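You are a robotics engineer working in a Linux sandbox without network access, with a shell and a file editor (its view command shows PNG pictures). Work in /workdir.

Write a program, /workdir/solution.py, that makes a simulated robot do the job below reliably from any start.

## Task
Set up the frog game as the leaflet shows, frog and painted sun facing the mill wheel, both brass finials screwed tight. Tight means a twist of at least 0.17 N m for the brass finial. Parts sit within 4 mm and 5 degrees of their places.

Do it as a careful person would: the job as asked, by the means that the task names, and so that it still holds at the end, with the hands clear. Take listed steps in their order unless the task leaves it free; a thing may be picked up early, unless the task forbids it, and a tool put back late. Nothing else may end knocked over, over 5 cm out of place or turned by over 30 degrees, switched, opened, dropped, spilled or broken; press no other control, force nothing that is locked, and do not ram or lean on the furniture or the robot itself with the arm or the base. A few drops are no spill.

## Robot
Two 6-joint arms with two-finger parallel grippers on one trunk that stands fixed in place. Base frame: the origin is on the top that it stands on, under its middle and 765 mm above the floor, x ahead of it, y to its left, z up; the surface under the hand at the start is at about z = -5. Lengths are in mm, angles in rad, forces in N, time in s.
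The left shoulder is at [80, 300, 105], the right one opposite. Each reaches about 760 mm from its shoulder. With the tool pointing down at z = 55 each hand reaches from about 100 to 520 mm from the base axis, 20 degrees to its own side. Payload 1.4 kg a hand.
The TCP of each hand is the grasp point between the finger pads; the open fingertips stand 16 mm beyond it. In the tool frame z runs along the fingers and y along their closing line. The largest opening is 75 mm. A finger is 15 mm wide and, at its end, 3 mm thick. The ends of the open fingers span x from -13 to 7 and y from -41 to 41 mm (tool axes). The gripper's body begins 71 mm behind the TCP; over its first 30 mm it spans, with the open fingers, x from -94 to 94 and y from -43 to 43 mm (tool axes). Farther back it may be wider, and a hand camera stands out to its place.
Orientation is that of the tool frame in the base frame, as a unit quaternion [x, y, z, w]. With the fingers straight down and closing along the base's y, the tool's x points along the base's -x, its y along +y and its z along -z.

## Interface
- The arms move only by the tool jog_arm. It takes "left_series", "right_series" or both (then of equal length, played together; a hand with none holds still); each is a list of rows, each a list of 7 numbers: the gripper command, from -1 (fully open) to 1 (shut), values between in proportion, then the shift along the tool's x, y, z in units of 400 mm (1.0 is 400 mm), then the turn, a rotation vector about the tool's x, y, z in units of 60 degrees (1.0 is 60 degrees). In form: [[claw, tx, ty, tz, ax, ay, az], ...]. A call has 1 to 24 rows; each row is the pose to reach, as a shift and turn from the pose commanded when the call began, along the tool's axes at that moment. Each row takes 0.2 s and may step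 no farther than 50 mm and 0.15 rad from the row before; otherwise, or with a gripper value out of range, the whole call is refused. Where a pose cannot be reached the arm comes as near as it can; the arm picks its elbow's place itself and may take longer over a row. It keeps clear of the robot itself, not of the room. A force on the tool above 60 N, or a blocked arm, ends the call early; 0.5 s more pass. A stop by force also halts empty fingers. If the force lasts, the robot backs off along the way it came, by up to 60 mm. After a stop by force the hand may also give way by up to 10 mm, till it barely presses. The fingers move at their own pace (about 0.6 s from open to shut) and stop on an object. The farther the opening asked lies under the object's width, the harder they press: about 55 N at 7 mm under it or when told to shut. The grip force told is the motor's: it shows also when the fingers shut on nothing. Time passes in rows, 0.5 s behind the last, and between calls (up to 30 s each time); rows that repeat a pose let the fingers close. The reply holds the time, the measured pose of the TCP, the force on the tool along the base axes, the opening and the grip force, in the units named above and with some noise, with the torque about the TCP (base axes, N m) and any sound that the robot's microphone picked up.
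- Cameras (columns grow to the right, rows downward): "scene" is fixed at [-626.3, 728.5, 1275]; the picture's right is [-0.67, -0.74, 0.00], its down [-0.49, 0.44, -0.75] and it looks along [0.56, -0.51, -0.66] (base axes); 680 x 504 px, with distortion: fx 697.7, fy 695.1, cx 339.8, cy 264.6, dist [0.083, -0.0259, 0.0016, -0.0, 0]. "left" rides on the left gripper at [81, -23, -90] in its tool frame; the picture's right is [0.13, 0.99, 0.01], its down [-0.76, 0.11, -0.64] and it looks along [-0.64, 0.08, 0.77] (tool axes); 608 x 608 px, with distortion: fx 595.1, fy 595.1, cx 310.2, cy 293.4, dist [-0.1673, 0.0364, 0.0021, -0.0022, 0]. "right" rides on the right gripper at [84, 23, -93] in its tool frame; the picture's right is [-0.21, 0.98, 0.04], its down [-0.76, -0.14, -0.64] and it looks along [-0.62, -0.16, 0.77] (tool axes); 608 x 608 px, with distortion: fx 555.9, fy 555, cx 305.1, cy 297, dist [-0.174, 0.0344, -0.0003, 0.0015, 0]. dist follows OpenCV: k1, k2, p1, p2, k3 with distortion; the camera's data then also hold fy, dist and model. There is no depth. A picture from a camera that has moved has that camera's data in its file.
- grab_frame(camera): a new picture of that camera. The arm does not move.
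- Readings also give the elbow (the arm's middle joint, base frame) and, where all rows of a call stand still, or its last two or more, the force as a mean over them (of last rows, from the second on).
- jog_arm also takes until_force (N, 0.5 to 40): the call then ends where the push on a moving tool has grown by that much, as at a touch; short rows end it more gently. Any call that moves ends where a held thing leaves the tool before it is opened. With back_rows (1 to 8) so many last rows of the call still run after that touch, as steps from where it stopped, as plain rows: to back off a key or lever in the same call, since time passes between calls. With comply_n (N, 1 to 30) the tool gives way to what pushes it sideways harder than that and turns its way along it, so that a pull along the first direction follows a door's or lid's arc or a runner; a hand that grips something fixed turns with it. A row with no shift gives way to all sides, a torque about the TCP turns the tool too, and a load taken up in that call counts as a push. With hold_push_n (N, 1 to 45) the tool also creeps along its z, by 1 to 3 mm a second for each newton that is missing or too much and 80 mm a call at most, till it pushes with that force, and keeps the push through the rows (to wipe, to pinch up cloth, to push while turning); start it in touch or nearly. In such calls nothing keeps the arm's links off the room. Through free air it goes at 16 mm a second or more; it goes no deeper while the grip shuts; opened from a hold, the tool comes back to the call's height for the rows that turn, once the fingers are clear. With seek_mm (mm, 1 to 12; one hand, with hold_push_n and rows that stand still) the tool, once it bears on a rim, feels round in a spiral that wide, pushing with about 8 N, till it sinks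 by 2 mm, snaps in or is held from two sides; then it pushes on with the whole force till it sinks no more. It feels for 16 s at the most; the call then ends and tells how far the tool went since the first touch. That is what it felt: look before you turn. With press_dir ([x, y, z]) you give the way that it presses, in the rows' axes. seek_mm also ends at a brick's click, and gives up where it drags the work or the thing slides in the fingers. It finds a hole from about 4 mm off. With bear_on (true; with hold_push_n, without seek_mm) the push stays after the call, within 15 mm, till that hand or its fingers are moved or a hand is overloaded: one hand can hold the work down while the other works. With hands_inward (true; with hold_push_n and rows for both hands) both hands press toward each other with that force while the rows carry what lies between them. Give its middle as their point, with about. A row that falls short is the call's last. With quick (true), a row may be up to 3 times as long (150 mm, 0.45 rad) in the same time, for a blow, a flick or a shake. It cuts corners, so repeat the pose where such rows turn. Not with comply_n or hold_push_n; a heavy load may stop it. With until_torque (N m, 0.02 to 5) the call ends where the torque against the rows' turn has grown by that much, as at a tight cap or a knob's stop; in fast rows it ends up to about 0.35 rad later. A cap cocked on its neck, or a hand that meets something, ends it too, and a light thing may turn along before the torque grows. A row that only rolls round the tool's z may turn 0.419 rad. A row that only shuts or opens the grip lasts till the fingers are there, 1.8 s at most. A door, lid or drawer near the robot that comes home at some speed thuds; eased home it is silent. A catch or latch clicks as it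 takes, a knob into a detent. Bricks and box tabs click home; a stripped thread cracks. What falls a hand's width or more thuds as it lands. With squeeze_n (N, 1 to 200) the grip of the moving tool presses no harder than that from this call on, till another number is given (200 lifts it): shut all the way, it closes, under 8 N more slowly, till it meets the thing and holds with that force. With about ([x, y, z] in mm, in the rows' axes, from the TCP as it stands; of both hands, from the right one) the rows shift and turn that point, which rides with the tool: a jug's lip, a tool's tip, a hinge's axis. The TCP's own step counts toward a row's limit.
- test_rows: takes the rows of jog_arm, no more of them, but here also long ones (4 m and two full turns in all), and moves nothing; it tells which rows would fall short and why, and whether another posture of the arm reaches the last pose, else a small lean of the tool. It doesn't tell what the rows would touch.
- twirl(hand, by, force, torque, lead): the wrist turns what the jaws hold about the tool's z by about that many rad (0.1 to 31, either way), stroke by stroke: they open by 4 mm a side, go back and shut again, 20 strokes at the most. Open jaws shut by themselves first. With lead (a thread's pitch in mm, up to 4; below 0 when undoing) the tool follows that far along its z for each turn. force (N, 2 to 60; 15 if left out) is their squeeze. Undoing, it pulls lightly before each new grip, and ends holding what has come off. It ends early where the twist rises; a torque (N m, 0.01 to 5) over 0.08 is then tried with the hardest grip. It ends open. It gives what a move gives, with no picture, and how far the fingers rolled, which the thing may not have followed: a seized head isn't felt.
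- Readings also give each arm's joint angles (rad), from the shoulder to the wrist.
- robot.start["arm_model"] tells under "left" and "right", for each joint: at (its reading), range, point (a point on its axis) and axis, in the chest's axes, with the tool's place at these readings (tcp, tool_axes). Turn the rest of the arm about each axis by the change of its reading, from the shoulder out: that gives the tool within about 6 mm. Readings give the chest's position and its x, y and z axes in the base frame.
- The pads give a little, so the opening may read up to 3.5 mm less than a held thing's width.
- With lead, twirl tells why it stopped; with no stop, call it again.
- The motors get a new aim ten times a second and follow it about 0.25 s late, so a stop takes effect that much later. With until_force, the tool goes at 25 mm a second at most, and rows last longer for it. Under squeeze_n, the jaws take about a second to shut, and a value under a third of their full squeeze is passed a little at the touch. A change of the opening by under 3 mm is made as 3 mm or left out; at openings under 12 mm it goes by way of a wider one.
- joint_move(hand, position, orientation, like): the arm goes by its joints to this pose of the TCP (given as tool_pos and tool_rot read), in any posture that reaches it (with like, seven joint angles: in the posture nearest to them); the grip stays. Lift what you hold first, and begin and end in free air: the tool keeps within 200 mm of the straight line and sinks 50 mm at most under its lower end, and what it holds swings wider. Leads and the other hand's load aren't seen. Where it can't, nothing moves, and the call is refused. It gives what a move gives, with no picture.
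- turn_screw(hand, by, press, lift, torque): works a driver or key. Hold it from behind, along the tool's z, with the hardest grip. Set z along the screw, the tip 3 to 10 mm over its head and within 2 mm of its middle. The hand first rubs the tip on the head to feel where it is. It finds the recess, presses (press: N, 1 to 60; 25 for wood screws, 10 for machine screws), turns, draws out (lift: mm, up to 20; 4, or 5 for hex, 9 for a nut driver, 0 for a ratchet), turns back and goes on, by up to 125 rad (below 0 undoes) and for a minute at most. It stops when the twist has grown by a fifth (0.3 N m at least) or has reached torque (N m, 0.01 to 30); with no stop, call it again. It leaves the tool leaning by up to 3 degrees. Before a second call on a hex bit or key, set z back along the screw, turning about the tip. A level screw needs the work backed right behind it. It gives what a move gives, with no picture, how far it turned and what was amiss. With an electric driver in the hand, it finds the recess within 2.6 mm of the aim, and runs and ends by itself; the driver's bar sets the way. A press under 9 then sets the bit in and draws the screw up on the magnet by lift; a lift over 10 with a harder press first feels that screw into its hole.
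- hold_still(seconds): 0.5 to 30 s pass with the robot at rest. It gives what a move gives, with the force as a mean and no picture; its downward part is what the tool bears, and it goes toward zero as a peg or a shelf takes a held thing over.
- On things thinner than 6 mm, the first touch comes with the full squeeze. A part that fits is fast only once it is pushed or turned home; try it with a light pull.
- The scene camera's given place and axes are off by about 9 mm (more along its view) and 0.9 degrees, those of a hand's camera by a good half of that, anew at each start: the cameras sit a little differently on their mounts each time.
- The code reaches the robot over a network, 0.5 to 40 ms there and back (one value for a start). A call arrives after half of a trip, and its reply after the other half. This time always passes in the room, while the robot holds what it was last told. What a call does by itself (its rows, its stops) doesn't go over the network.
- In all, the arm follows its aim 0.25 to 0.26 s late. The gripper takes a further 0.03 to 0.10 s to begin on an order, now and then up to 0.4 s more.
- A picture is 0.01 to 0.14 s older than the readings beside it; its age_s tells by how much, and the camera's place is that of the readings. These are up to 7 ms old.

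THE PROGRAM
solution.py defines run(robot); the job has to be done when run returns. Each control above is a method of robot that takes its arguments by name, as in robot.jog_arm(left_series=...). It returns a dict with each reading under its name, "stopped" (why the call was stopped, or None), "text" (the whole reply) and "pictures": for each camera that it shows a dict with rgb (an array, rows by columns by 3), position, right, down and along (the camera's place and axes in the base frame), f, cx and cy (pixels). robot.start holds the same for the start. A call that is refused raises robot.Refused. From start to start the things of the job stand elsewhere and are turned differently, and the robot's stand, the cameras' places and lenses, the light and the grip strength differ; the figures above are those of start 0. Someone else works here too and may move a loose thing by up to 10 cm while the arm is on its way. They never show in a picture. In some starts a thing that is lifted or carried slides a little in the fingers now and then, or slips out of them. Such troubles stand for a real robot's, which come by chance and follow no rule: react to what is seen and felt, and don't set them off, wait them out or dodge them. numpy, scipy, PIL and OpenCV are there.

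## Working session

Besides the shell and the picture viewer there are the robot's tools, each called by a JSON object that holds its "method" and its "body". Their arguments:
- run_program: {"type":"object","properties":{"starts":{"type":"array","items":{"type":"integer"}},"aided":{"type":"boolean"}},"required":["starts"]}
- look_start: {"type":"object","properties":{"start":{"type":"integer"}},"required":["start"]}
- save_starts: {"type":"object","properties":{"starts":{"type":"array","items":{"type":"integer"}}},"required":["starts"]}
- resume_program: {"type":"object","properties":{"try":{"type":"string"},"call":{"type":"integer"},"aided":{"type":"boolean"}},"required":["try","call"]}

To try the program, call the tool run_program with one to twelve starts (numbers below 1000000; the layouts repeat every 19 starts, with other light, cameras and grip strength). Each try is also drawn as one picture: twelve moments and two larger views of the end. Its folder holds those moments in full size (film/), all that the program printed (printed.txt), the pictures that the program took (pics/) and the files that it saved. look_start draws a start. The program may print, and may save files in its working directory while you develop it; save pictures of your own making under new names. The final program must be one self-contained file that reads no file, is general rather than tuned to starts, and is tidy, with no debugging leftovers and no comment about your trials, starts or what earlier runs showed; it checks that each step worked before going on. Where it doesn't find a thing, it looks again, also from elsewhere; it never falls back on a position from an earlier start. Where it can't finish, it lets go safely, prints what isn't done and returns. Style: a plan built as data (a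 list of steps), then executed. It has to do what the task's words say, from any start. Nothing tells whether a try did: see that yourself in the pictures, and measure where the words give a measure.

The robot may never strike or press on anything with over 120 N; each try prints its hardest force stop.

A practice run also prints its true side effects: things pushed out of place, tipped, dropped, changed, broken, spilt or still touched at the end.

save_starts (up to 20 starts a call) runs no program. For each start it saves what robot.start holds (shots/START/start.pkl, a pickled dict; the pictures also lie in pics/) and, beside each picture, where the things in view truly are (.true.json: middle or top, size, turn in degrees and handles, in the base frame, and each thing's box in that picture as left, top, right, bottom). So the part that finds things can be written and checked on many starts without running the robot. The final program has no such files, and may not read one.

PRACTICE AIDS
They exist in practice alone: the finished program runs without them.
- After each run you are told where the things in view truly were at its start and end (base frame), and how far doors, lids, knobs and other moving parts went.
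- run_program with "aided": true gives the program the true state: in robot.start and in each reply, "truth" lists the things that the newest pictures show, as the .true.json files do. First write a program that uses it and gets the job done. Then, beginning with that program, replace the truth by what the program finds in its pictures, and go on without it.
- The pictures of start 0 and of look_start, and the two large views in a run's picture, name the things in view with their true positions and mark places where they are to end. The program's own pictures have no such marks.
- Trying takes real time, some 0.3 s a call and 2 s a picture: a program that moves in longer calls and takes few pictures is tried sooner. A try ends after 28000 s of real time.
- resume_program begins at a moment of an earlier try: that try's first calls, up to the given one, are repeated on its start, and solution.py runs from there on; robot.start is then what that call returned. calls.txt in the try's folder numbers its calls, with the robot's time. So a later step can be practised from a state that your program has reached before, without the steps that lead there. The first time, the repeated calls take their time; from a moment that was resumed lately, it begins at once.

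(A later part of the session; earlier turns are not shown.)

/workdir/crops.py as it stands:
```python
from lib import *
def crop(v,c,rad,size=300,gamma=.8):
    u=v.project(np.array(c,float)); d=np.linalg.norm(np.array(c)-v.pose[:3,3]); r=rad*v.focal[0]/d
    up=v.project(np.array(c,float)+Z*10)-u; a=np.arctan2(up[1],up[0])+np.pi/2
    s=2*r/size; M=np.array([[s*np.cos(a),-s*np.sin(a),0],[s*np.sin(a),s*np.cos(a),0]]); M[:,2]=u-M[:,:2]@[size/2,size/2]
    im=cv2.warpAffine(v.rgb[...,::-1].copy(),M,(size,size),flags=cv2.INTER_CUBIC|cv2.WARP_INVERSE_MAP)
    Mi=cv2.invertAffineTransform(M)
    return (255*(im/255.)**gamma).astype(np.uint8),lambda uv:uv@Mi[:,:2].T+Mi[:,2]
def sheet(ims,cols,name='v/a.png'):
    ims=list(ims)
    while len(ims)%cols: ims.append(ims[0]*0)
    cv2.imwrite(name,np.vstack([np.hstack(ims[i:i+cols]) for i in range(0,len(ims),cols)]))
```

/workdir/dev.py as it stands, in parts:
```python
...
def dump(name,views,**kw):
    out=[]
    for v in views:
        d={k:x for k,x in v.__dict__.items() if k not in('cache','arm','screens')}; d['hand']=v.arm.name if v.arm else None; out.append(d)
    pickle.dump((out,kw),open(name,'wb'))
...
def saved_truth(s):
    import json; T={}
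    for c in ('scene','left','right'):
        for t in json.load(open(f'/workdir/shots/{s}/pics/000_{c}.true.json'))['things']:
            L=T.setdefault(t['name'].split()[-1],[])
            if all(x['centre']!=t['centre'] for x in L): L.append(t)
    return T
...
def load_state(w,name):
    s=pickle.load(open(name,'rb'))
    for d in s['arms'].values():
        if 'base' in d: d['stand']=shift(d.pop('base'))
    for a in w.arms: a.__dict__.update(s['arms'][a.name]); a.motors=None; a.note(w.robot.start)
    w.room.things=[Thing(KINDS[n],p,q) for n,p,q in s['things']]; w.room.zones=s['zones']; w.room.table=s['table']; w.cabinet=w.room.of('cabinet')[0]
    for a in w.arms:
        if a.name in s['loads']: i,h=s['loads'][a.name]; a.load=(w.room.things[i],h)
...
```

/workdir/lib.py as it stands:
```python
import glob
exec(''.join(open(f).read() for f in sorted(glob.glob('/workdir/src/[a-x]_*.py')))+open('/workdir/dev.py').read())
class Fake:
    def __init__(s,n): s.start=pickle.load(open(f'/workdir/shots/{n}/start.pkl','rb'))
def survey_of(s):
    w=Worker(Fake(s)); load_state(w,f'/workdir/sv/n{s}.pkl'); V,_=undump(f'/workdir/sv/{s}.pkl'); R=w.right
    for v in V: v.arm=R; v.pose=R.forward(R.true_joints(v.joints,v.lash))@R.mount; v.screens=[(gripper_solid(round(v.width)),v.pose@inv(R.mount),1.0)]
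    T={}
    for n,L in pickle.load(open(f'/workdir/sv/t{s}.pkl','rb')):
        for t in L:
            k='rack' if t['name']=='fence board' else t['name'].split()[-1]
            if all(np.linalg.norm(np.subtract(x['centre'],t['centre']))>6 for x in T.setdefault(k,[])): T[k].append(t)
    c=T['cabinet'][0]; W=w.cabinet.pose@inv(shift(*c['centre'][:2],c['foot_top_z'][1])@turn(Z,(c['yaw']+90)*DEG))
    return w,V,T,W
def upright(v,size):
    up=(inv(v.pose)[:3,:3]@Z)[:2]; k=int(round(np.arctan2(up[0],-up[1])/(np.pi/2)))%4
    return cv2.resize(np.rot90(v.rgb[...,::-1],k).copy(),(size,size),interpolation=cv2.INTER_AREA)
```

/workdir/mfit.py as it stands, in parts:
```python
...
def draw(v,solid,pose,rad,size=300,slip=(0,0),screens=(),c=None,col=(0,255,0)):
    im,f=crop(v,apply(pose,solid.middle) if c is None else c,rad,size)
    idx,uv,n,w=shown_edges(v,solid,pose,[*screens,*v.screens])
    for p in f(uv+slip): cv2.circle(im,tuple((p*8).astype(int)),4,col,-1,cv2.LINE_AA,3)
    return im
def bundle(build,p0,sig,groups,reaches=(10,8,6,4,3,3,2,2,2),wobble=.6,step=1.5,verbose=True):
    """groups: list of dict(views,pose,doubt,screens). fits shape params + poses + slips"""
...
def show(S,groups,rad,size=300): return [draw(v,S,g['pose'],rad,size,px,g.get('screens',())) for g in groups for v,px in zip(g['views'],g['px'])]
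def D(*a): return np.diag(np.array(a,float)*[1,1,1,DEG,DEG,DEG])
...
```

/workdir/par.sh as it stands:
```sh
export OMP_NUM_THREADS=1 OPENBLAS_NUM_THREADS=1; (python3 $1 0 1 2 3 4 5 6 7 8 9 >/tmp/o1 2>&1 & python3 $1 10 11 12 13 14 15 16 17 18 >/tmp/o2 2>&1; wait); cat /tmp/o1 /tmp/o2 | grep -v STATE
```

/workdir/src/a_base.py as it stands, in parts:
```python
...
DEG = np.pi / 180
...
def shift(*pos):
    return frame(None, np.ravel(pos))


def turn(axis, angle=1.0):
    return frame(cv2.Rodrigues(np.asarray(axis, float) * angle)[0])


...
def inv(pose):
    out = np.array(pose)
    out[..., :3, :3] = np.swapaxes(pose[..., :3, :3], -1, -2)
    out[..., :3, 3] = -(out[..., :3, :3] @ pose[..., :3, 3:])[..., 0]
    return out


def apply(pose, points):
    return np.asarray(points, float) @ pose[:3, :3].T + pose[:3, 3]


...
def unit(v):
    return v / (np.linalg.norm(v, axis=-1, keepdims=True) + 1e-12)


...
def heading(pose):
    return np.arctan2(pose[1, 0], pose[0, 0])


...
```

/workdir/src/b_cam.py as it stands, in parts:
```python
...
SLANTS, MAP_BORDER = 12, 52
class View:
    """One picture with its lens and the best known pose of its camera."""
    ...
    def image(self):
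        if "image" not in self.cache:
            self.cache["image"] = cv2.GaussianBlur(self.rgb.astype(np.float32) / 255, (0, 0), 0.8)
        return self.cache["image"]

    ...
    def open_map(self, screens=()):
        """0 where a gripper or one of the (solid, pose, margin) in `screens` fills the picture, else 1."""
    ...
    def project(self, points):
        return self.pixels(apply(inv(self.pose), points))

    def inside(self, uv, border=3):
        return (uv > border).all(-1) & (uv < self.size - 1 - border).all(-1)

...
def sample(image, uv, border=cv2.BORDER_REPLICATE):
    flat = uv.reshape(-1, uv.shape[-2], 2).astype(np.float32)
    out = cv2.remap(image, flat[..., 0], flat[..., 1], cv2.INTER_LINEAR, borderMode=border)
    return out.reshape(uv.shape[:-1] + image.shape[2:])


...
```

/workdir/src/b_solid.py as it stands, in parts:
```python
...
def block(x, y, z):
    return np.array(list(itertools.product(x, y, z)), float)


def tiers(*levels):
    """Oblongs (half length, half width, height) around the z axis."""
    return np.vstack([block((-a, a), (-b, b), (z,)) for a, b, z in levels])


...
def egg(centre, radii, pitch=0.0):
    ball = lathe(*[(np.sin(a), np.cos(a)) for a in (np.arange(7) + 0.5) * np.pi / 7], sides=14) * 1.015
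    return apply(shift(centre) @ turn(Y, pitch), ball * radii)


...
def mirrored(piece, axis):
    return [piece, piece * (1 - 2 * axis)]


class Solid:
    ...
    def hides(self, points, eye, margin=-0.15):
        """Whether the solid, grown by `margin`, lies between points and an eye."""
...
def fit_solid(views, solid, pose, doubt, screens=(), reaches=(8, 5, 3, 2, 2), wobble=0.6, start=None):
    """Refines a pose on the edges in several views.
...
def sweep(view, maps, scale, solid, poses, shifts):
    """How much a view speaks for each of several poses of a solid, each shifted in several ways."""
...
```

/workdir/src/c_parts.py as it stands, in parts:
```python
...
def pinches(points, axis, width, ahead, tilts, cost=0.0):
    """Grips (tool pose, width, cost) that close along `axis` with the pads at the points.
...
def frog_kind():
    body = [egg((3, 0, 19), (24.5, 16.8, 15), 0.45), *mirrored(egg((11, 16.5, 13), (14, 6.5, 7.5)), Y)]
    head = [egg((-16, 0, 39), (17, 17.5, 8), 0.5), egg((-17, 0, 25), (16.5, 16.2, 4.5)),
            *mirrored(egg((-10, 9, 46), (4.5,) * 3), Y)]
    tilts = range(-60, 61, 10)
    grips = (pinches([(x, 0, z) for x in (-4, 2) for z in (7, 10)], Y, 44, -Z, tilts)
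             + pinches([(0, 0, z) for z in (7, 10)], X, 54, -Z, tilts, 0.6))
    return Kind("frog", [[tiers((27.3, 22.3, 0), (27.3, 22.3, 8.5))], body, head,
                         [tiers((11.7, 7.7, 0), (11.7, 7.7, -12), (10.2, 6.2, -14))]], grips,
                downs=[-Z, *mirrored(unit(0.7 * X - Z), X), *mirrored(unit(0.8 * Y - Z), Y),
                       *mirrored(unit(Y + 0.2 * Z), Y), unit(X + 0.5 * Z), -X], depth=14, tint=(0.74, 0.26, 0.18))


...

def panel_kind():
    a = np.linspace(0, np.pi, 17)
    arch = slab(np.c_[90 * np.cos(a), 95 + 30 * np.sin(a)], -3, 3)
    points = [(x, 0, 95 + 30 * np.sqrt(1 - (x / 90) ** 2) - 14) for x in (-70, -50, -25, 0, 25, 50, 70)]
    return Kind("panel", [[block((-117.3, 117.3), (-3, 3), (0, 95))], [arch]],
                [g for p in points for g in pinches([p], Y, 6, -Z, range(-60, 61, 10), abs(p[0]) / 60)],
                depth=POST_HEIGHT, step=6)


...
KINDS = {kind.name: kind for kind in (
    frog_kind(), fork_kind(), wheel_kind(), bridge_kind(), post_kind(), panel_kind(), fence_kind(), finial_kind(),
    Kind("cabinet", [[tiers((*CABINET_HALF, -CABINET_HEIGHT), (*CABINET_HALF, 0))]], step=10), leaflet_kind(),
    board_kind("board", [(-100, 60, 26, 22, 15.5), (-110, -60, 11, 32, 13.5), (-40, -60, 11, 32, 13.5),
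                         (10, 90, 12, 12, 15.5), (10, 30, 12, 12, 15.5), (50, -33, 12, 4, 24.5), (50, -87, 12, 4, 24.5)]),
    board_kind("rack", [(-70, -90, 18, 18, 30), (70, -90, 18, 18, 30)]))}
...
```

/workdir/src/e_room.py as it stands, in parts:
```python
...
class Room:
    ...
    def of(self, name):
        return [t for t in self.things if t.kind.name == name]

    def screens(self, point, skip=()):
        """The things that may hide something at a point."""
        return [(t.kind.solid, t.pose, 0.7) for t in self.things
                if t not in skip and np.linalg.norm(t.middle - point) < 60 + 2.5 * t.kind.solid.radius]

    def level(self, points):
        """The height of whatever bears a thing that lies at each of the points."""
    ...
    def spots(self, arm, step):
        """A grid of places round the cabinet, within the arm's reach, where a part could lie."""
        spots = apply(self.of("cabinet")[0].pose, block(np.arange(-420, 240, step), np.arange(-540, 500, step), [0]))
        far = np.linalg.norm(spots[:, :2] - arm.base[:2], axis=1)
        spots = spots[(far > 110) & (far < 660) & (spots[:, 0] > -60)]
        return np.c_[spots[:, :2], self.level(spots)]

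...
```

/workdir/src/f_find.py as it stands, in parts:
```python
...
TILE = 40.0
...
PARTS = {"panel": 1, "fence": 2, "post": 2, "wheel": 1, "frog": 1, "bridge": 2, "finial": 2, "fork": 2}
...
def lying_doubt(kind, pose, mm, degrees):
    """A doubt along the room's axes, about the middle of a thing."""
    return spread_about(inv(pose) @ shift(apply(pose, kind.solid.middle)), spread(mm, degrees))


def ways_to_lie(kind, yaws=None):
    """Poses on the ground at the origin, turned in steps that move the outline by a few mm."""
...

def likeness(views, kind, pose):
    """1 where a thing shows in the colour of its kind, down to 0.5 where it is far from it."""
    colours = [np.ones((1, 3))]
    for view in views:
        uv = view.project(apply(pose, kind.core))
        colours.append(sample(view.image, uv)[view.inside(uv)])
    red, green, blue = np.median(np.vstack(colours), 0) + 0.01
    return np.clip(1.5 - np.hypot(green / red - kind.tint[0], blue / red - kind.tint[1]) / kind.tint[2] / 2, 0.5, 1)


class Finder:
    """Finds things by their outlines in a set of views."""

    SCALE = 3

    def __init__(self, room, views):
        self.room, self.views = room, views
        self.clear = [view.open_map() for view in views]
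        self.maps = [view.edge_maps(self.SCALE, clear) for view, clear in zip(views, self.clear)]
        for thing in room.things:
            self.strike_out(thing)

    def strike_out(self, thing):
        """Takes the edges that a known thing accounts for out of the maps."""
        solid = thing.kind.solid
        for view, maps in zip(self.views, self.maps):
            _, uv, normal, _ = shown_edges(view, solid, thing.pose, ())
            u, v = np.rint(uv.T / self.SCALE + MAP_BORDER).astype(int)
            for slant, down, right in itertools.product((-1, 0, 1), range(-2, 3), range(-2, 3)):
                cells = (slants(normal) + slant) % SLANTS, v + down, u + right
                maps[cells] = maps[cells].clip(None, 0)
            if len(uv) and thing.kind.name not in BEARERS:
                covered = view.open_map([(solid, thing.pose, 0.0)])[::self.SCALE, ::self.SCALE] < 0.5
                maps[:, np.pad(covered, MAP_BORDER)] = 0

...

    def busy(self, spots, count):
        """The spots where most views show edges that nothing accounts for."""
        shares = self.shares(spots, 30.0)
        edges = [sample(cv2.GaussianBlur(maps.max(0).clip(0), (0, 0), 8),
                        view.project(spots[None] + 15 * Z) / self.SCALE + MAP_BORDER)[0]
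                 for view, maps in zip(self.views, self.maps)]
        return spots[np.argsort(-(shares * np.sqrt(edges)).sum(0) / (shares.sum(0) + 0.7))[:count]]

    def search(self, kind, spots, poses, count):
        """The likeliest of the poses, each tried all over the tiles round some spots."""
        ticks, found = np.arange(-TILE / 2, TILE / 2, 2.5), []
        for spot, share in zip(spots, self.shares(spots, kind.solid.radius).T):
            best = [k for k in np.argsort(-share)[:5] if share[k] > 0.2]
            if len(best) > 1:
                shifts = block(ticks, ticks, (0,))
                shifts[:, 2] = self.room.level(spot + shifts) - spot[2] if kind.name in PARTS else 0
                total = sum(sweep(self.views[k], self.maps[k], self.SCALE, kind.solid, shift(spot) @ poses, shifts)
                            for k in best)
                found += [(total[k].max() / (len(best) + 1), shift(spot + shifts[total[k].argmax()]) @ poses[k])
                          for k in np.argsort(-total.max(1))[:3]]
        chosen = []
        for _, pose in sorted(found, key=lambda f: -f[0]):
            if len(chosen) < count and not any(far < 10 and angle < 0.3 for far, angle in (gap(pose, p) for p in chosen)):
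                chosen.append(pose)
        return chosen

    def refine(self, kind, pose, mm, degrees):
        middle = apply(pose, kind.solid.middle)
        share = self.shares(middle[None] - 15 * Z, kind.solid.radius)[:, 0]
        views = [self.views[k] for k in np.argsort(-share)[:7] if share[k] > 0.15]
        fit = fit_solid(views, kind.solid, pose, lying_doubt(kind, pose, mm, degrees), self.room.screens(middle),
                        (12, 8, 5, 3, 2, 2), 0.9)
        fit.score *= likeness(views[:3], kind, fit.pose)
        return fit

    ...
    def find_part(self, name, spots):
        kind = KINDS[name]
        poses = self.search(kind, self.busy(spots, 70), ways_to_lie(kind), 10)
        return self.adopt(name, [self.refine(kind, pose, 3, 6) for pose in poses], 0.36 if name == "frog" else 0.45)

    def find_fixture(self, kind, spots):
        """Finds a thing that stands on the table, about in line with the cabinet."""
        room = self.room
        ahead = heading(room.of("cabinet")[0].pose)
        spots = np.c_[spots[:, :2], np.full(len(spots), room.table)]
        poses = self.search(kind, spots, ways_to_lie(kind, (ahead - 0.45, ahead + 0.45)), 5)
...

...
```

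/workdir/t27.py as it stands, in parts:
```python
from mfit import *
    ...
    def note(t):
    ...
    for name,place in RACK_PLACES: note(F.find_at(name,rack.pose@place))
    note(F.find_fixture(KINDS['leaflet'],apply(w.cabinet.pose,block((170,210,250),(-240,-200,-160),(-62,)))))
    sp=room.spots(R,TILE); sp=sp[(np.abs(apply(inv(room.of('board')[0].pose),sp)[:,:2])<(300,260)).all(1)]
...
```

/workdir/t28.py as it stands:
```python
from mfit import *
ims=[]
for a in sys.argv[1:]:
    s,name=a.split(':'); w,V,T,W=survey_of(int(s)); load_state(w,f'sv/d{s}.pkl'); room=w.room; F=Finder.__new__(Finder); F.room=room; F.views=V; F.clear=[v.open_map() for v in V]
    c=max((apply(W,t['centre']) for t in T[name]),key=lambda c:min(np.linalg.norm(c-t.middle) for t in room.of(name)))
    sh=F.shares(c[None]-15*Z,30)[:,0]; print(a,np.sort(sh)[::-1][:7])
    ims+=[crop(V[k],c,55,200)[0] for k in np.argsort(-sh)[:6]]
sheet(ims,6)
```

View /workdir/v/a.png

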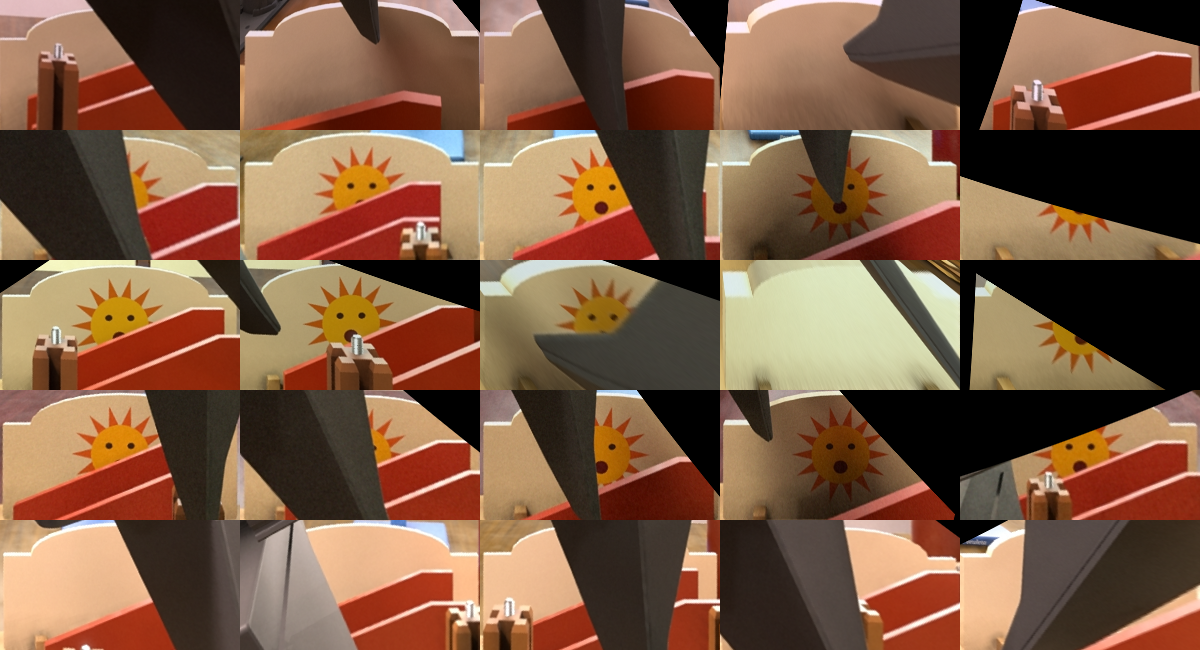

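```bash
cd /workdir && cat /tmp/o1 /tmp/o2 | sed 's/ 0\./ ./g; s/boa.*pan/pan/; s/lea[^w]*//'
```

```text
0 pan .72/4 whe .71/2 fro .57/3 bri .82/5 bri .80/3 fin .74/1 fin .68/3 for .74/2 for .73/2 35
1 pan .79/2 whe .69/2 fro .50/1 bri .73/3 bri .69/2 fin .72/2 fin .62/2 for .70/1 for .68/2 31
2 pan .79/4 whe .66/4 fro .56/4 bri .75/6 bri .60/5 fin .69/4 fin .65/5 for .69/5 for .67/3 31
3 pan .89/3 whe .71/2 fro .53/1 bri .82/3 bri .79/2 fin .69/3 fin .64/3 for .76/2 for .71/1 28
4 pan .87/2 whe .72/1 fro .57/4 bri .82/3 bri .72/2 fin .71/2 fin .68/3 for .79/2 for .72/5 29
5 pan .75/1 whe .68/1 fro .59/2 bri .77/2 bri .77/1 fin .70/1 fin .63/1 for .67/4 for .66/1 27
6 pan .80/2 whe .73/2 fro .55/1 bri .77/2 bri .76/2 fin .67/3 fin .65/2 for .73/2 for .72/2 26
7 pan .82/2 whe .67/2 fro .56/2 bri .76/1 bri .75/2 fin .66/1 fin .65/1 for .72/1 for .67/1 28
8 pan .80/2 whe .65/3 fro .57/4 bri .78/4 bri .78/3 fin .72/1 fin .71/3 for .76/4 for .74/5 29
9 pan .84/2 whe .69/2 fro .51/4 bri .80/0 bri .72/1 fin .74/0 fin .70/0 for .72/2 for .70/1 28
10 pan .80/1 whe .70/0 fro .53/2 bri .80/2 bri .78/1 fin .71/1 fin .67/1 for .80/0 for .78/1 35
11 pan .81/4 whe .67/4 fro .57/2 bri .78/4 bri .76/2 fin .66/2 fin .59/6 for .69/4 for .67/2 29
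12 pan .83/2 whe .69/2 fro .57/1 bri .79/3 bri .75/2 fin .70/3 fin .64/3 for .74/3 for .75/2 30
13 pan .85/2 whe .73/4 fro .59/3 bri .83/5 bri .74/3 fin .68/3 fin .67/4 for .80/2 for .75/3 29
14 pan .87/2 whe .63/3 fro .40/1 bri .79/3 bri .76/3 fin .68/3 fin .66/3 for .75/1 MISS 26
15 pan .81/5 whe .72/3 fro .58/3 bri .84/2 bri .77/5 fin .75/4 MISS for .80/3 for .80/3 28
16 pan .76/3 whe .70/2 fro .52/4 bri .79/4 bri .59/2 fin .70/2 fin .63/2 for .80/2 for .77/3 27
17 pan .69/3 whe .60/3 fro .51/1 bri .74/3 bri .67/0 fin .63/2 fin .63/3 for .71/2 for .65/1 29
18 pan .77/2 whe .70/3 fro .62/2 bri .79/3 bri .77/2 fin .71/2 fin .67/2 for .79/2 for .74/2 28
```

```bash
cd /workdir && python3 - <<'E'
p='src/f_find.py'; s=open(p).read()
a=s.index("            if len(best) > 1:"); b=s.index("        chosen = []")
s=s[:a]+'''            places = spot + block(ticks, ticks, (0,))
            if kind.name in PARTS:
                places[:, 2] = self.room.level(places)
            high = places[:, 2] > self.room.table + 30
            for group in (g for g in (places[high], places[~high]) if len(g) and len(best) > 1):
                middle = group.mean(0)
                total = sum(sweep(self.views[k], self.maps[k], self.SCALE, kind.solid, shift(middle) @ poses,
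                                  group - middle) for k in best)
                found += [(total[k].max() / (len(best) + 1), shift(group[total[k].argmax()]) @ poses[k])
                          for k in np.argsort(-total.max(1))[:3]]
'''+s[b:]
open(p,'w').write(s)
E
cat > t31.py <<'E'
from mfit import *
for a in sys.argv[1:]:
    s,name=a.split(':'); w,V,T,W=survey_of(int(s)); load_state(w,f'sv/d{s}.pkl'); room=w.room; F=Finder(room,V); K=KINDS[name]
    c=max((apply(W,t['centre']) for t in T[name]),key=lambda c:min(np.linalg.norm(c-t.middle) for t in room.of(name)))
    sp=room.spots(w.right,TILE); sp=sp[(np.abs(apply(inv(room.of('board')[0].pose),sp)[:,:2])<(300,260)).all(1)]; sp=F.busy(sp,999); print('rank',np.abs(sp-c)[:,:2].max(1).argmin())
    for P in F.search(K,sp[:70],ways_to_lie(K),20):
        f=F.refine(K,P,3,6); print('%d>%d %.2f z%.2f'%(np.linalg.norm(apply(P,K.solid.middle)-c),np.linalg.norm(apply(f.pose,K.solid.middle)-c),f.weight,P[2,2]),end=' | ')
E
python3 t31.py 14:fork 15:finial
```

```text
rank 3
135>134 0.17 z0.00 | 143>140 0.17 z0.37 | 120>119 0.16 z0.00 | 127>125 0.16 z0.37 | 179>177 0.14 z0.37 | 106>109 0.20 z0.37 | 171>170 0.16 z0.00 | 191>190 0.11 z-0.29 | 177>175 0.16 z-0.29 | 104>104 0.22 z0.00 | 106>108 0.22 z0.37 | 126>124 0.16 z0.00 | 104>106 0.23 z0.00 | 225>226 0.10 z-0.29 | 103>104 0.15 z-0.29 | 173>172 0.12 z0.00 | 209>211 0.17 z0.00 | 114>114 0.15 z0.00 | 186>184 0.11 z0.00 | 52>57 0.25 z0.00 | rank 0
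138>136 0.17 z0.94 | 133>132 0.20 z0.94 | 104>104 0.16 z1.00 | 132>132 0.18 z0.94 | 136>134 0.18 z0.94 | 133>132 0.16 z0.94 | 113>110 0.13 z0.94 | 138>136 0.17 z0.94 | 3>2 0.36 z1.00 | 109>104 0.15 z0.94 | 4>4 0.30 z0.94 | 4>3 0.25 z0.94 | 128>129 0.13 z1.00 | 128>127 0.11 z-0.11 | 127>125 0.13 z-0.11 | 353>353 0.09 z0.94 | 352>352 0.12 z0.94 | 105>102 0.16 z0.94 | 171>171 0.27 z-0.11 | 181>183 0.16 z0.94 | 
```

```bash
cd /workdir && python3 - <<'E'
p='src/f_find.py'; s=open(p).read()
def rep(a,b):
    global s
    assert s.count(a)>=1,a
    s=s.replace(a,b)
a=s.index("def likeness("); b=s.index("class Finder")
s=s[:a]+'''def likeness(colours, kind):
    """1 for colours that are those of a kind, down to 0 for those far from it."""
    red, green, blue = np.moveaxis(colours + 0.01, -1, 0)
    return np.clip(2 - np.hypot(green / red - kind.tint[0], blue / red - kind.tint[1]) / kind.tint[2], 0, 1)


def colours_at(views, points, screens):
    """The colours of the points, wherever they show."""
    colours = [np.zeros((0, 3))]
    for view in views:
        uv = view.project(points)
        shown = view.inside(uv)
        for solid, pose, _ in [*screens, *view.screens]:
            shown &= ~solid.hides(apply(inv(pose), points), apply(inv(pose), view.pose[:3, 3]), 1.5)
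        colours.append(sample(view.image, uv)[shown])
    return np.vstack(colours)


def sun_side(views, pose, screens):
    """Above 0 if the sun is painted on the +y face of a panel at this pose, below 0 if on the other."""
    votes = 0
    for view in views:
        side = unit(apply(inv(pose), view.pose[:3, 3]) - SUN)[1]
        disc = SUN + block(range(-16, 17, 4), [3 * np.sign(side)], range(-12, 21, 4))
        colours = colours_at([view], apply(pose, disc), screens)
        votes += side * np.where(colours[:, 2] < 0.3 * colours[:, 0], 1, -1).sum()
    return votes


'''+s[b:]
rep('''        self.clear = [view.open_map() for view in views]
''','''        self.clear = [view.open_map() for view in views]
        self.unknown = [clear[::self.SCALE, ::self.SCALE].copy() for clear in self.clear]
''')
rep('''        for view, maps in zip(self.views, self.maps):
            _, uv''','''        for view, maps, unknown in zip(self.views, self.maps, self.unknown):
            _, uv''')
rep('''                covered = view.open_map([(solid, thing.pose, 0.0)])[::self.SCALE, ::self.SCALE] < 0.5
                maps[:, np.pad(covered, MAP_BORDER)] = 0''','''                unknown *= view.open_map([(solid, thing.pose, 0.0)])[::self.SCALE, ::self.SCALE]
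                maps *= np.pad(unknown, MAP_BORDER)''')
a=s.index("    def busy("); b=s.index("        chosen = []")
s=s[:a]+'''    def tinted(self, kind):
        """For each view, a map of what is not yet known and has the colour of a kind."""
        return [cv2.GaussianBlur(likeness(view.image[::self.SCALE, ::self.SCALE], kind) ** 3 * unknown, (0, 0), 2)
                for view, unknown in zip(self.views, self.unknown)]

    def busy(self, kind, spots, count):
        """The spots where most views show edges in a kind's colour that nothing accounts for."""
        shares, inner = self.shares(spots, 30.0), slice(MAP_BORDER, -MAP_BORDER)
        edges = [sample(cv2.GaussianBlur(maps[:, inner, inner].max(0).clip(0) * (tinted + 0.03), (0, 0), 8),
                        view.project(spots[None] + 15 * Z) / self.SCALE)[0]
                 for view, maps, tinted in zip(self.views, self.maps, self.tinted(kind))]
        return spots[np.argsort(-(shares * np.sqrt(edges)).sum(0) / (shares.sum(0) + 0.7))[:count]]

    def search(self, kind, spots, poses, count):
        """The likeliest of the poses, each tried all over the tiles round some spots."""
        ticks, tinted, found = np.arange(-TILE / 2, TILE / 2, 2.5), self.tinted(kind), []
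        core = kind.core[::len(kind.core) // 5 + 1] @ np.swapaxes(poses[:, :3, :3], 1, 2) + poses[:, None, :3, 3]
        tiles = []
        for places in spots[:, None] + block(ticks, ticks, (0,)):
            if kind.name in PARTS:
                places[:, 2] = self.room.level(places)
            high = places[:, 2] > self.room.table + 30
            tiles += [tile for tile in (places[high], places[~high]) if len(tile)]
        middles = np.array([tile.mean(0) for tile in tiles])
        for tile, middle, share in zip(tiles, middles, self.shares(middles, kind.solid.radius).T):
            best, total = [k for k in np.argsort(-share)[:5] if share[k] > 0.2], np.zeros((len(poses), len(tile)))
            for k in best:
                view = self.views[k]
                uv = view.project(middle + core)[:, :, None] + (view.project(tile) - view.project(middle))
                total += sweep(view, self.maps[k], self.SCALE, kind.solid, shift(middle) @ poses, tile - middle)
                total += 0.2 * sample(tinted[k], uv / self.SCALE).mean(1)
            found += [(total[k].max() / (len(best) + 1), shift(tile[total[k].argmax()]) @ poses[k])
                      for k in np.argsort(-total.max(1))[:3] if len(best) > 1]
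'''+s[b:]
rep('''        fit = fit_solid(views, kind.solid, pose, lying_doubt(kind, pose, mm, degrees), self.room.screens(middle),
                        (12, 8, 5, 3, 2, 2), 0.9)
        fit.score *= likeness(views[:3], kind, fit.pose)
''','''        screens = self.room.screens(middle)
        fit = fit_solid(views, kind.solid, pose, lying_doubt(kind, pose, mm, degrees), screens, (12, 8, 5, 3, 2, 2), 0.9)
        colours = colours_at(views, apply(fit.pose, kind.core), screens)
        fit.score *= 0.5 + 0.5 * likeness(np.median(colours, 0), kind) if len(colours) else 0.5
''')
rep("self.busy(spots, 70)","self.busy(kind, spots, 30)")
open(p,'w').write(s)
p='src/c_parts.py'; s=open(p).read()
rep("def panel_kind():","SUN = np.array([0, 0, 66.0])\n\n\ndef panel_kind():")
open(p,'w').write(s)
p='t27.py'; s=open(p).read()
rep("    note(F.find_fixture(KINDS['leaflet']","    P=room.of('panel')[0]; v=sun_side(V,P.pose,room.screens(P.middle,[P])); P.pose=P.pose@turn(Z,np.pi*(v<0)); out.append('sun %d %d'%(v,np.cos(heading(P.pose)-(T['panel'][0]['yaw']+180)*DEG)>0))\n    note(F.find_fixture(KINDS['leaflet']")
open(p,'w').write(s)
E
sh par.sh t27.py | sed 's/ 0\./ ./g; s/boa.*pan/pan/; s/lea[^w]*//'
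```

```text
0 pan .72/4 sun 152 1 whe .71/2 fro .52/2 bri .82/5 bri .80/3 fin .73/1 fin .68/3 for .74/2 for .73/2 30
1 pan .79/2 sun 141 1 whe .68/2 fro .49/2 bri .74/3 bri .69/2 fin .73/2 fin .62/2 for .68/2 for .68/2 26
2 pan .79/4 sun -159 1 whe .66/4 fro .57/4 bri .76/6 bri .62/4 fin .67/3 fin .65/5 for .67/3 for .67/5 26
3 pan .89/3 sun -162 1 whe .71/2 fro .53/1 bri .82/3 bri .79/2 fin .69/3 fin .64/3 for .76/2 for .70/1 25
4 pan .88/2 sun 175 1 whe .72/1 fro .57/4 bri .82/3 bri .72/2 fin .72/2 fin .67/3 for .79/2 for .78/2 26
5 pan .75/1 sun 188 1 whe .68/1 fro .58/1 bri .77/2 bri .76/1 fin .70/1 fin .63/2 for .67/4 for .66/1 25
6 pan .80/2 sun 142 1 whe .73/2 fro .55/1 bri .77/2 bri .77/2 fin .67/3 fin .65/2 for .73/2 for .72/2 24
7 pan .82/2 sun 151 1 whe .67/2 fro .55/2 bri .76/1 bri .75/2 fin .66/1 fin .66/0 for .72/1 for .68/1 24
8 pan .80/2 sun -136 1 whe .66/3 fro .57/4 bri .78/4 bri .75/3 fin .72/1 fin .70/3 for .75/4 for .74/5 24
9 pan .84/2 sun 236 1 whe .69/2 fro .51/4 bri .80/0 bri .72/1 fin .73/0 fin .70/0 for .72/2 for .70/1 22
10 pan .80/1 sun -155 1 whe .69/0 fro .52/2 bri .80/2 bri .77/1 fin .71/1 fin .67/1 for .80/0 for .78/1 30
11 pan .81/4 sun 216 1 whe .67/4 fro .53/3 bri .78/4 bri .76/2 fin .66/2 fin .59/6 for .69/4 for .67/2 25
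12 pan .83/2 sun -214 1 whe .69/2 fro .57/2 bri .79/3 bri .75/2 fin .70/3 fin .64/3 for .74/3 for .75/2 25
13 pan .85/2 sun 204 1 whe .73/4 fro .59/3 bri .83/5 bri .74/3 fin .68/3 fin .67/4 for .79/2 for .75/3 25
14 pan .87/2 sun -134 1 whe .61/3 MISS bri .79/3 bri .76/3 fin .68/3 fin .66/3 for .73/2 for .50/7 25
15 pan .81/5 sun 26 1 whe .72/3 fro .59/3 bri .84/2 bri .77/5 fin .75/4 fin .71/2 for .81/3 for .80/3 25
16 pan .76/3 sun 261 1 whe .70/2 fro .50/5 bri .79/4 bri .59/2 fin .70/2 fin .63/2 for .80/2 for .77/2 24
17 pan .69/3 sun -256 1 whe .60/3 fro .48/3 bri .74/3 bri .67/0 fin .62/2 fin .60/1 for .70/3 for .65/1 24
18 pan .77/2 sun 183 1 whe .71/3 MISS bri .79/3 bri .77/2 fin .71/2 fin .67/2 for .79/2 for .74/2 23
```

```bash
cd /workdir && cat > t32.py <<'E'
from mfit import *
G=[]
for s in range(19):
    w,V,T,W=survey_of(s); load_state(w,f'sv/d{s}.pkl'); 
    if not w.room.of('frog'): continue
    t=w.room.of('frog')[0]; vs=[]
    for v in V:
        uv=v.project(apply(t.pose,t.kind.core))
        if np.linalg.norm(v.pose[:3,3]-t.middle)<420 and sample(v.open_map(),uv,cv2.BORDER_CONSTANT).mean()>.8: v.cache={}; v.arm=None; vs.append(v)
    G.append(dict(views=[{k:x for k,x in v.__dict__.items() if k!='screens'} for v in vs],pose=t.pose,s=s))
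pickle.dump(G,open('sv/frogs.pkl','wb'))
E
python3 t32.py; cat > t33.py <<'E'
from mfit import *
def groups():
    G=pickle.load(open('sv/frogs.pkl','rb'))
    for g in G:
        V=[]
        for d in g['views']: v=View.__new__(View); v.__dict__.update(d); v.screens=[]; V.append(v)
        g['views']=V; g['doubt']=D(2,2,2,2,2,2)
    return G
def gallery(G,S,n=16,dots=True):
    L=[]
    for g in G:
        f=fit_solid(g['views'],S,g['pose'],g['doubt'],wobble=.9)
        for v,sl in zip(g['views'],f.slips): e=apply(inv(f.pose),v.pose[:3,3]); L.append((np.linalg.norm(e),abs(np.arctan2(e[1],e[0])),v,f.pose,sl))
    L=sorted(sorted(L,key=lambda x:x[0])[:n],key=lambda x:x[1])
    sheet([draw(v,S,P,45,250,sl) if dots else crop(v,apply(P,S.middle),45,250)[0] for _,_,v,P,sl in L],6)
if __name__=='__main__': gallery(groups(),KINDS['frog'].solid,18)
E
python3 t33.py
```

```text
(no output)
```

View /workdir/v/a.png

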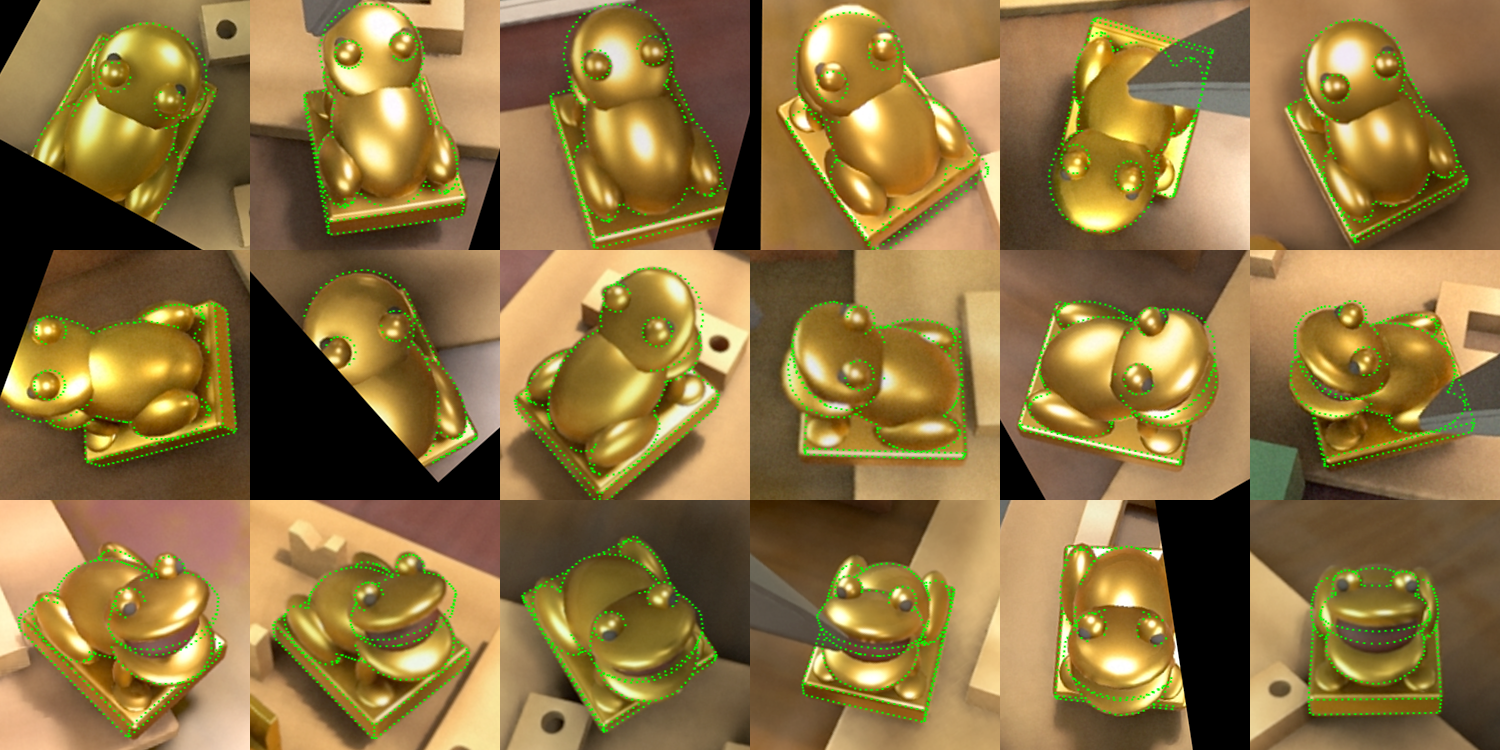

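```bash
cd /workdir && cat > t34.py <<'E'
from t33 import *
def build(p):
    return [tiers((p.a,p.b,0),(p.a,p.b,p.h-p.c),(p.a-p.c,p.b-p.c,p.h)) if 0 else tiers((p.a,p.b,0),(p.a,p.b,p.h)),egg((p.bx,0,p.bz),(p.b1,p.b2,p.b3),p.bp/20),*mirrored(egg((p.lx,p.ly,p.lz),(p.l1,p.l2,p.l3),p.lp/20),Y),
      egg((p.hx,0,p.hz),(p.h1,p.h2,p.h3),p.hp/20),egg((p.jx,0,p.jz),(p.j1,p.j2,p.j3),p.jp/20),*mirrored(egg((p.ex,p.ey,p.ez),(p.er,)*3),Y),*mirrored(egg((p.fx,p.fy,p.fz),(p.f1,p.f2,p.f3)),Y),
      tiers((11.7,7.7,0),(11.7,7.7,-12),(10.2,6.2,-14))]
p=dict(a=27.3,b=22.3,h=9.5,bx=3,bz=20,b1=24.5,b2=16.8,b3=15,bp=9,lx=11,ly=16.5,lz=14,l1=14,l2=6.5,l3=7.5,lp=0,hx=-15,hz=39,h1=17,h2=17.5,h3=7,hp=10,jx=-17,jz=26,j1=16.5,j2=16.2,j3=4.5,jp=0,ex=-10,ey=9,ez=46,er=4.5,fx=-18,fy=13,fz=10,f1=7,f2=6,f3=2.5)
G=[g for g in groups() if len(g['views'])>1]
for k in range(3): p,S=bundle(build,p,{'*':1.5},G,(6,5,4,3,3,2,2),.9,2.)
gallery(G,S,12); print([round(fit_solid(g['views'],S,g['pose'],g['doubt'],wobble=.9).score,2).item() for g in G]); print(S.corners.min(0),S.corners.max(0),saved_truth(0)['frog'][0])
E
time python3 t34.py | tail -4
```

```text
score 0.69 a=27.60(0.03), b=22.53(0.02), h=8.88(0.06), bx=2.78(0.09), bz=22.32(0.09), b1=24.14(0.12), b2=16.87(0.05), b3=13.87(0.09), bp=8.69(0.13), lx=12.09(0.05), ly=15.81(0.04), lz=13.71(0.11), l1=15.03(0.05), l2=6.57(0.06), l3=11.97(0.14), lp=-2.20(0.29), hx=-12.84(0.07), hz=41.46(0.07), h1=17.55(0.06), h2=16.24(0.03), h3=5.88(0.07), hp=11.81(0.08), jx=-16.51(0.13), jz=27.18(0.11), j1=17.01(0.15), j2=16.26(0.04), j3=3.61(0.29), jp=-2.07(0.17), ex=-8.87(0.08), ey=9.08(0.03), ez=47.19(0.08), er=4.09(0.02), fx=-18.86(0.05), fy=14.52(0.06), fz=12.08(0.08), f1=7.04(0.05), f2=6.54(0.07), f3=2.00(0.20)
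score 0.70 a=27.63(0.03), b=22.59(0.02), h=8.84(0.06), bx=2.76(0.08), bz=22.28(0.09), b1=24.17(0.11), b2=16.94(0.05), b3=13.88(0.09), bp=8.77(0.11), lx=12.04(0.05), ly=15.74(0.04), lz=13.57(0.11), l1=15.11(0.05), l2=6.66(0.06), l3=12.05(0.14), lp=-2.18(0.29), hx=-12.84(0.07), hz=41.38(0.07), h1=17.53(0.06), h2=16.22(0.03), h3=5.88(0.07), hp=11.78(0.08), jx=-16.49(0.13), jz=27.05(0.11), j1=17.06(0.15), j2=16.21(0.05), j3=3.48(0.28), jp=-1.89(0.18), ex=-8.83(0.08), ey=9.03(0.03), ez=47.17(0.08), er=4.12(0.02), fx=-18.91(0.05), fy=14.74(0.06), fz=12.06(0.08), f1=7.06(0.05), f2=6.32(0.06), f3=2.00(0.20)
[0.74, 0.68, 0.74, 0.64, 0.7, 0.68, 0.63, 0.63, 0.75, 0.71, 0.66, 0.73, 0.72, 0.73, 0.7, 0.75, 0.63]
[-33.72 -22.59 -14.  ] [27.63 22.59 52.44] {'name': 'brass frog', 'centre': [258.0, -418.0, 38.0], 'size': [46.0, 62.0, 67.0], 'yaw': 92.0, 'tilt': 0, 'foot_top_z': [5.0, 72.0], 'box': [423, 254, 450, 282]}
real	0m11.449s
user	0m21.574s
sys	0m0.451s
```

View /workdir/v/a.png

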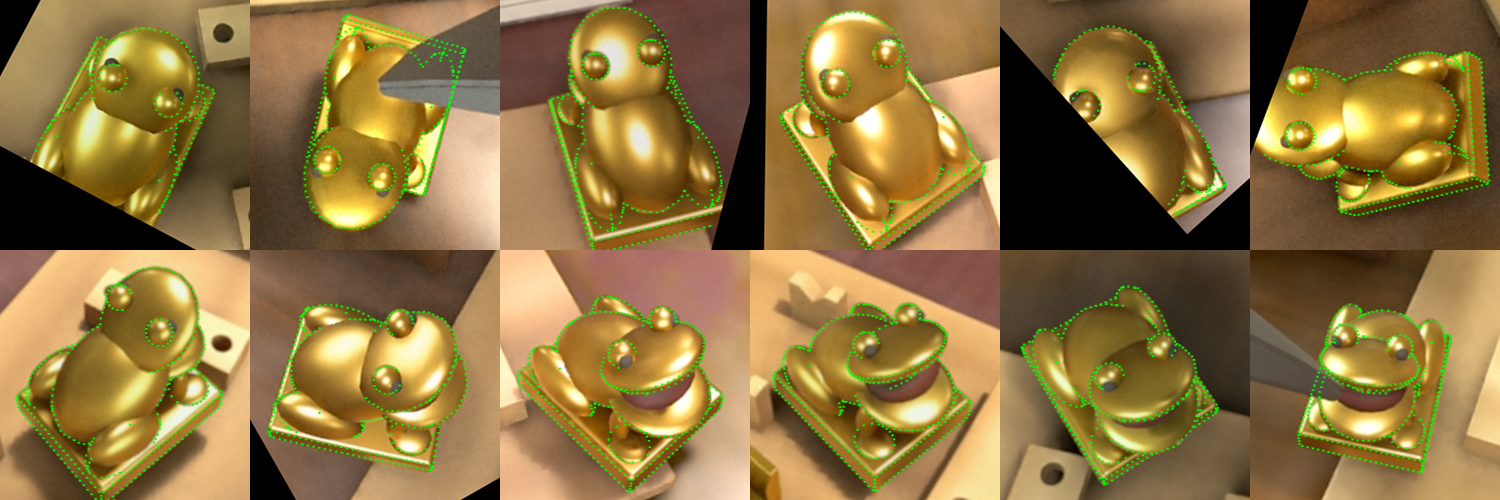

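```bash
cd /workdir && python3 - <<'E'
p='src/c_parts.py'; s=open(p).read()
a=s.index("    body = [egg((3, 0, 19)"); b=s.index("    tilts = range(-60, 61, 10)\n    grips = (pinches([(x, 0, z) for x in (-4, 2)")
s=s[:a]+'''    body = [egg((2.8, 0, 22.3), (24.2, 16.9, 13.9), 0.44), *mirrored(egg((12, 15.7, 13.6), (15.1, 6.7, 12), -0.1), Y),
            *mirrored(egg((-18.9, 14.7, 11.5), (7, 6.3, 2.7)), Y)]
    head = [egg((-12.8, 0, 41.4), (17.5, 16.2, 5.9), 0.59), egg((-16.5, 0, 27), (17, 16.2, 3.5), -0.1),
            *mirrored(egg((-8.8, 9, 47.2), (4.1,) * 3), Y)]
'''+s[b:]
s=s.replace("tiers((27.3, 22.3, 0), (27.3, 22.3, 8.5))","tiers((27.6, 22.6, 0), (27.6, 22.6, 8.9))").replace("tint=(0.74, 0.26, 0.18)","tint=(0.73, 0.22, 0.15)")
open(p,'w').write(s)
p='src/f_find.py'; s=open(p).read()
s=s.replace('0.36 if name == "frog" else 0.45','0.45').replace("self.busy(kind, spots, 30)","self.busy(kind, spots, 40)")
open(p,'w').write(s)
E
sh par.sh t27.py | sed 's/ 0\./ ./g; s/boa.*lea[^w]*//'
```

```text
0 whe .71/2 fro .71/2 bri .82/5 bri .80/3 fin .73/1 fin .68/3 for .74/2 for .73/2 28
1 whe .68/2 fro .67/2 bri .74/3 bri .70/2 fin .73/2 fin .62/2 for .68/2 for .68/2 26
2 whe .66/4 fro .71/4 bri .76/6 bri .62/4 fin .67/3 fin .65/5 for .68/5 for .67/3 25
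3 whe .71/2 fro .72/0 bri .82/3 bri .79/2 fin .69/3 fin .64/3 for .76/2 for .70/1 26
4 whe .72/1 fro .70/1 bri .82/3 bri .72/2 fin .72/2 fin .67/3 for .79/2 for .78/2 28
5 whe .68/1 fro .67/1 bri .77/2 bri .76/1 fin .70/1 fin .63/2 for .67/4 for .66/1 28
6 whe .73/2 fro .66/1 bri .77/2 bri .77/2 fin .67/3 fin .65/2 for .73/2 for .72/2 27
7 whe .67/2 fro .64/2 bri .76/1 bri .75/2 fin .66/1 fin .66/0 for .72/1 for .68/1 28
8 whe .66/3 fro .69/3 bri .78/4 bri .75/3 fin .72/1 fin .70/3 for .75/4 for .74/5 28
9 whe .69/2 fro .67/2 bri .80/0 bri .72/1 fin .73/0 fin .70/0 for .72/2 for .70/1 26
10 whe .69/0 fro .73/1 bri .80/2 bri .77/1 fin .71/1 fin .67/1 for .80/0 for .78/1 29
11 whe .67/4 fro .69/3 bri .78/4 bri .76/2 fin .66/2 fin .59/6 for .69/4 for .67/2 25
12 whe .69/2 fro .67/3 bri .79/3 bri .75/2 fin .70/3 fin .64/3 for .74/3 for .75/2 25
13 whe .73/4 fro .69/3 bri .83/5 bri .74/3 fin .68/3 fin .67/4 for .79/2 for .75/3 25
14 whe .61/3 MISS bri .79/3 bri .76/3 fin .68/3 fin .66/3 for .73/2 for .50/7 26
15 whe .72/3 fro .73/4 bri .83/2 bri .77/5 fin .75/4 fin .71/2 for .80/3 for .80/3 28
16 whe .70/2 fro .63/3 bri .79/4 bri .59/2 fin .70/2 fin .63/2 for .80/2 for .77/2 27
17 whe .60/3 fro .60/1 bri .74/3 bri .67/0 fin .62/2 fin .60/1 for .70/3 for .65/1 27
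18 whe .71/3 fro .71/2 bri .79/3 bri .77/2 fin .71/2 fin .67/2 for .79/2 for .74/2 26
```

```bash
cd /workdir && sed -i 's/F.busy(sp,999)/F.busy(K,sp,999)/; s/ways_to_lie(K),20/ways_to_lie(K),10/' t31.py; python3 t31.py 14:frog; python3 t28.py 14:frog 14:fork; python3 - <<'E'
from lib import *
K=KINDS['frog']; print([(-r[2,:3]).round(2).tolist() for r in K.rests])
H=ConvexHull(K.solid.corners); com=np.array([-1.5,0,15.]); from collections import Counter
# stable faces
out=[]
for eq,sx in zip(H.equations,H.simplices):
    P=H.points[sx]; d=-(eq[:3]@com+eq[3]); q=com+d*eq[:3]; b=np.linalg.lstsq(np.c_[P,np.ones(3)].T,np.r_[q,1],rcond=None)[0]
    if b.min()>-.08: out.append((*eq[:3].round(2).tolist(),round(d,1).item()))
print(sorted(set(out)))
E
```

```text
[[-0.0, -0.0, -1.0], [0.63, -0.0, -0.78], [-0.63, -0.0, -0.78], [-0.0, 0.65, -0.76], [-0.0, -0.65, -0.76], [-0.02, 0.98, 0.2], [-0.02, -0.98, 0.2], [0.93, -0.0, 0.37], [-0.97, -0.0, -0.23]]
[(-0.97, 0.0, -0.23, 28.9), (-0.86, -0.46, 0.2, 31.7), (-0.86, 0.46, 0.2, 31.7), (-0.63, -0.0, -0.78, 28.0), (-0.03, -0.98, 0.19, 21.7), (-0.03, 0.98, 0.19, 21.7), (0.0, -0.65, -0.76, 26.1), (-0.0, -0.0, -1.0, 29.0), (0.0, 0.65, -0.76, 26.1), (0.63, -0.0, -0.78, 29.9), (0.67, -0.0, 0.74, 23.3), (0.68, -0.09, 0.73, 23.4), (0.68, 0.09, 0.73, 23.4)]Traceback (most recent call last):
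  File "/workdir/t31.py", line 4, in <module>
    c=max((apply(W,t['centre']) for t in T[name]),key=lambda c:min(np.linalg.norm(c-t.middle) for t in room.of(name)))
  File "/workdir/t31.py", line 4, in <lambda>
    c=max((apply(W,t['centre']) for t in T[name]),key=lambda c:min(np.linalg.norm(c-t.middle) for t in room.of(name)))
                                                               ~~~^^^^^^^^^^^^^^^^^^^^^^^^^^^^^^^^^^^^^^^^^^^^^^^^^^^
ValueError: min() iterable argument is empty
Traceback (most recent call last):
  File "/workdir/t28.py", line 5, in <module>
    c=max((apply(W,t['centre']) for t in T[name]),key=lambda c:min(np.linalg.norm(c-t.middle) for t in room.of(name)))
  File "/workdir/t28.py", line 5, in <lambda>
    c=max((apply(W,t['centre']) for t in T[name]),key=lambda c:min(np.linalg.norm(c-t.middle) for t in room.of(name)))
                                                               ~~~^^^^^^^^^^^^^^^^^^^^^^^^^^^^^^^^^^^^^^^^^^^^^^^^^^^
ValueError: min() iterable argument is empty
```

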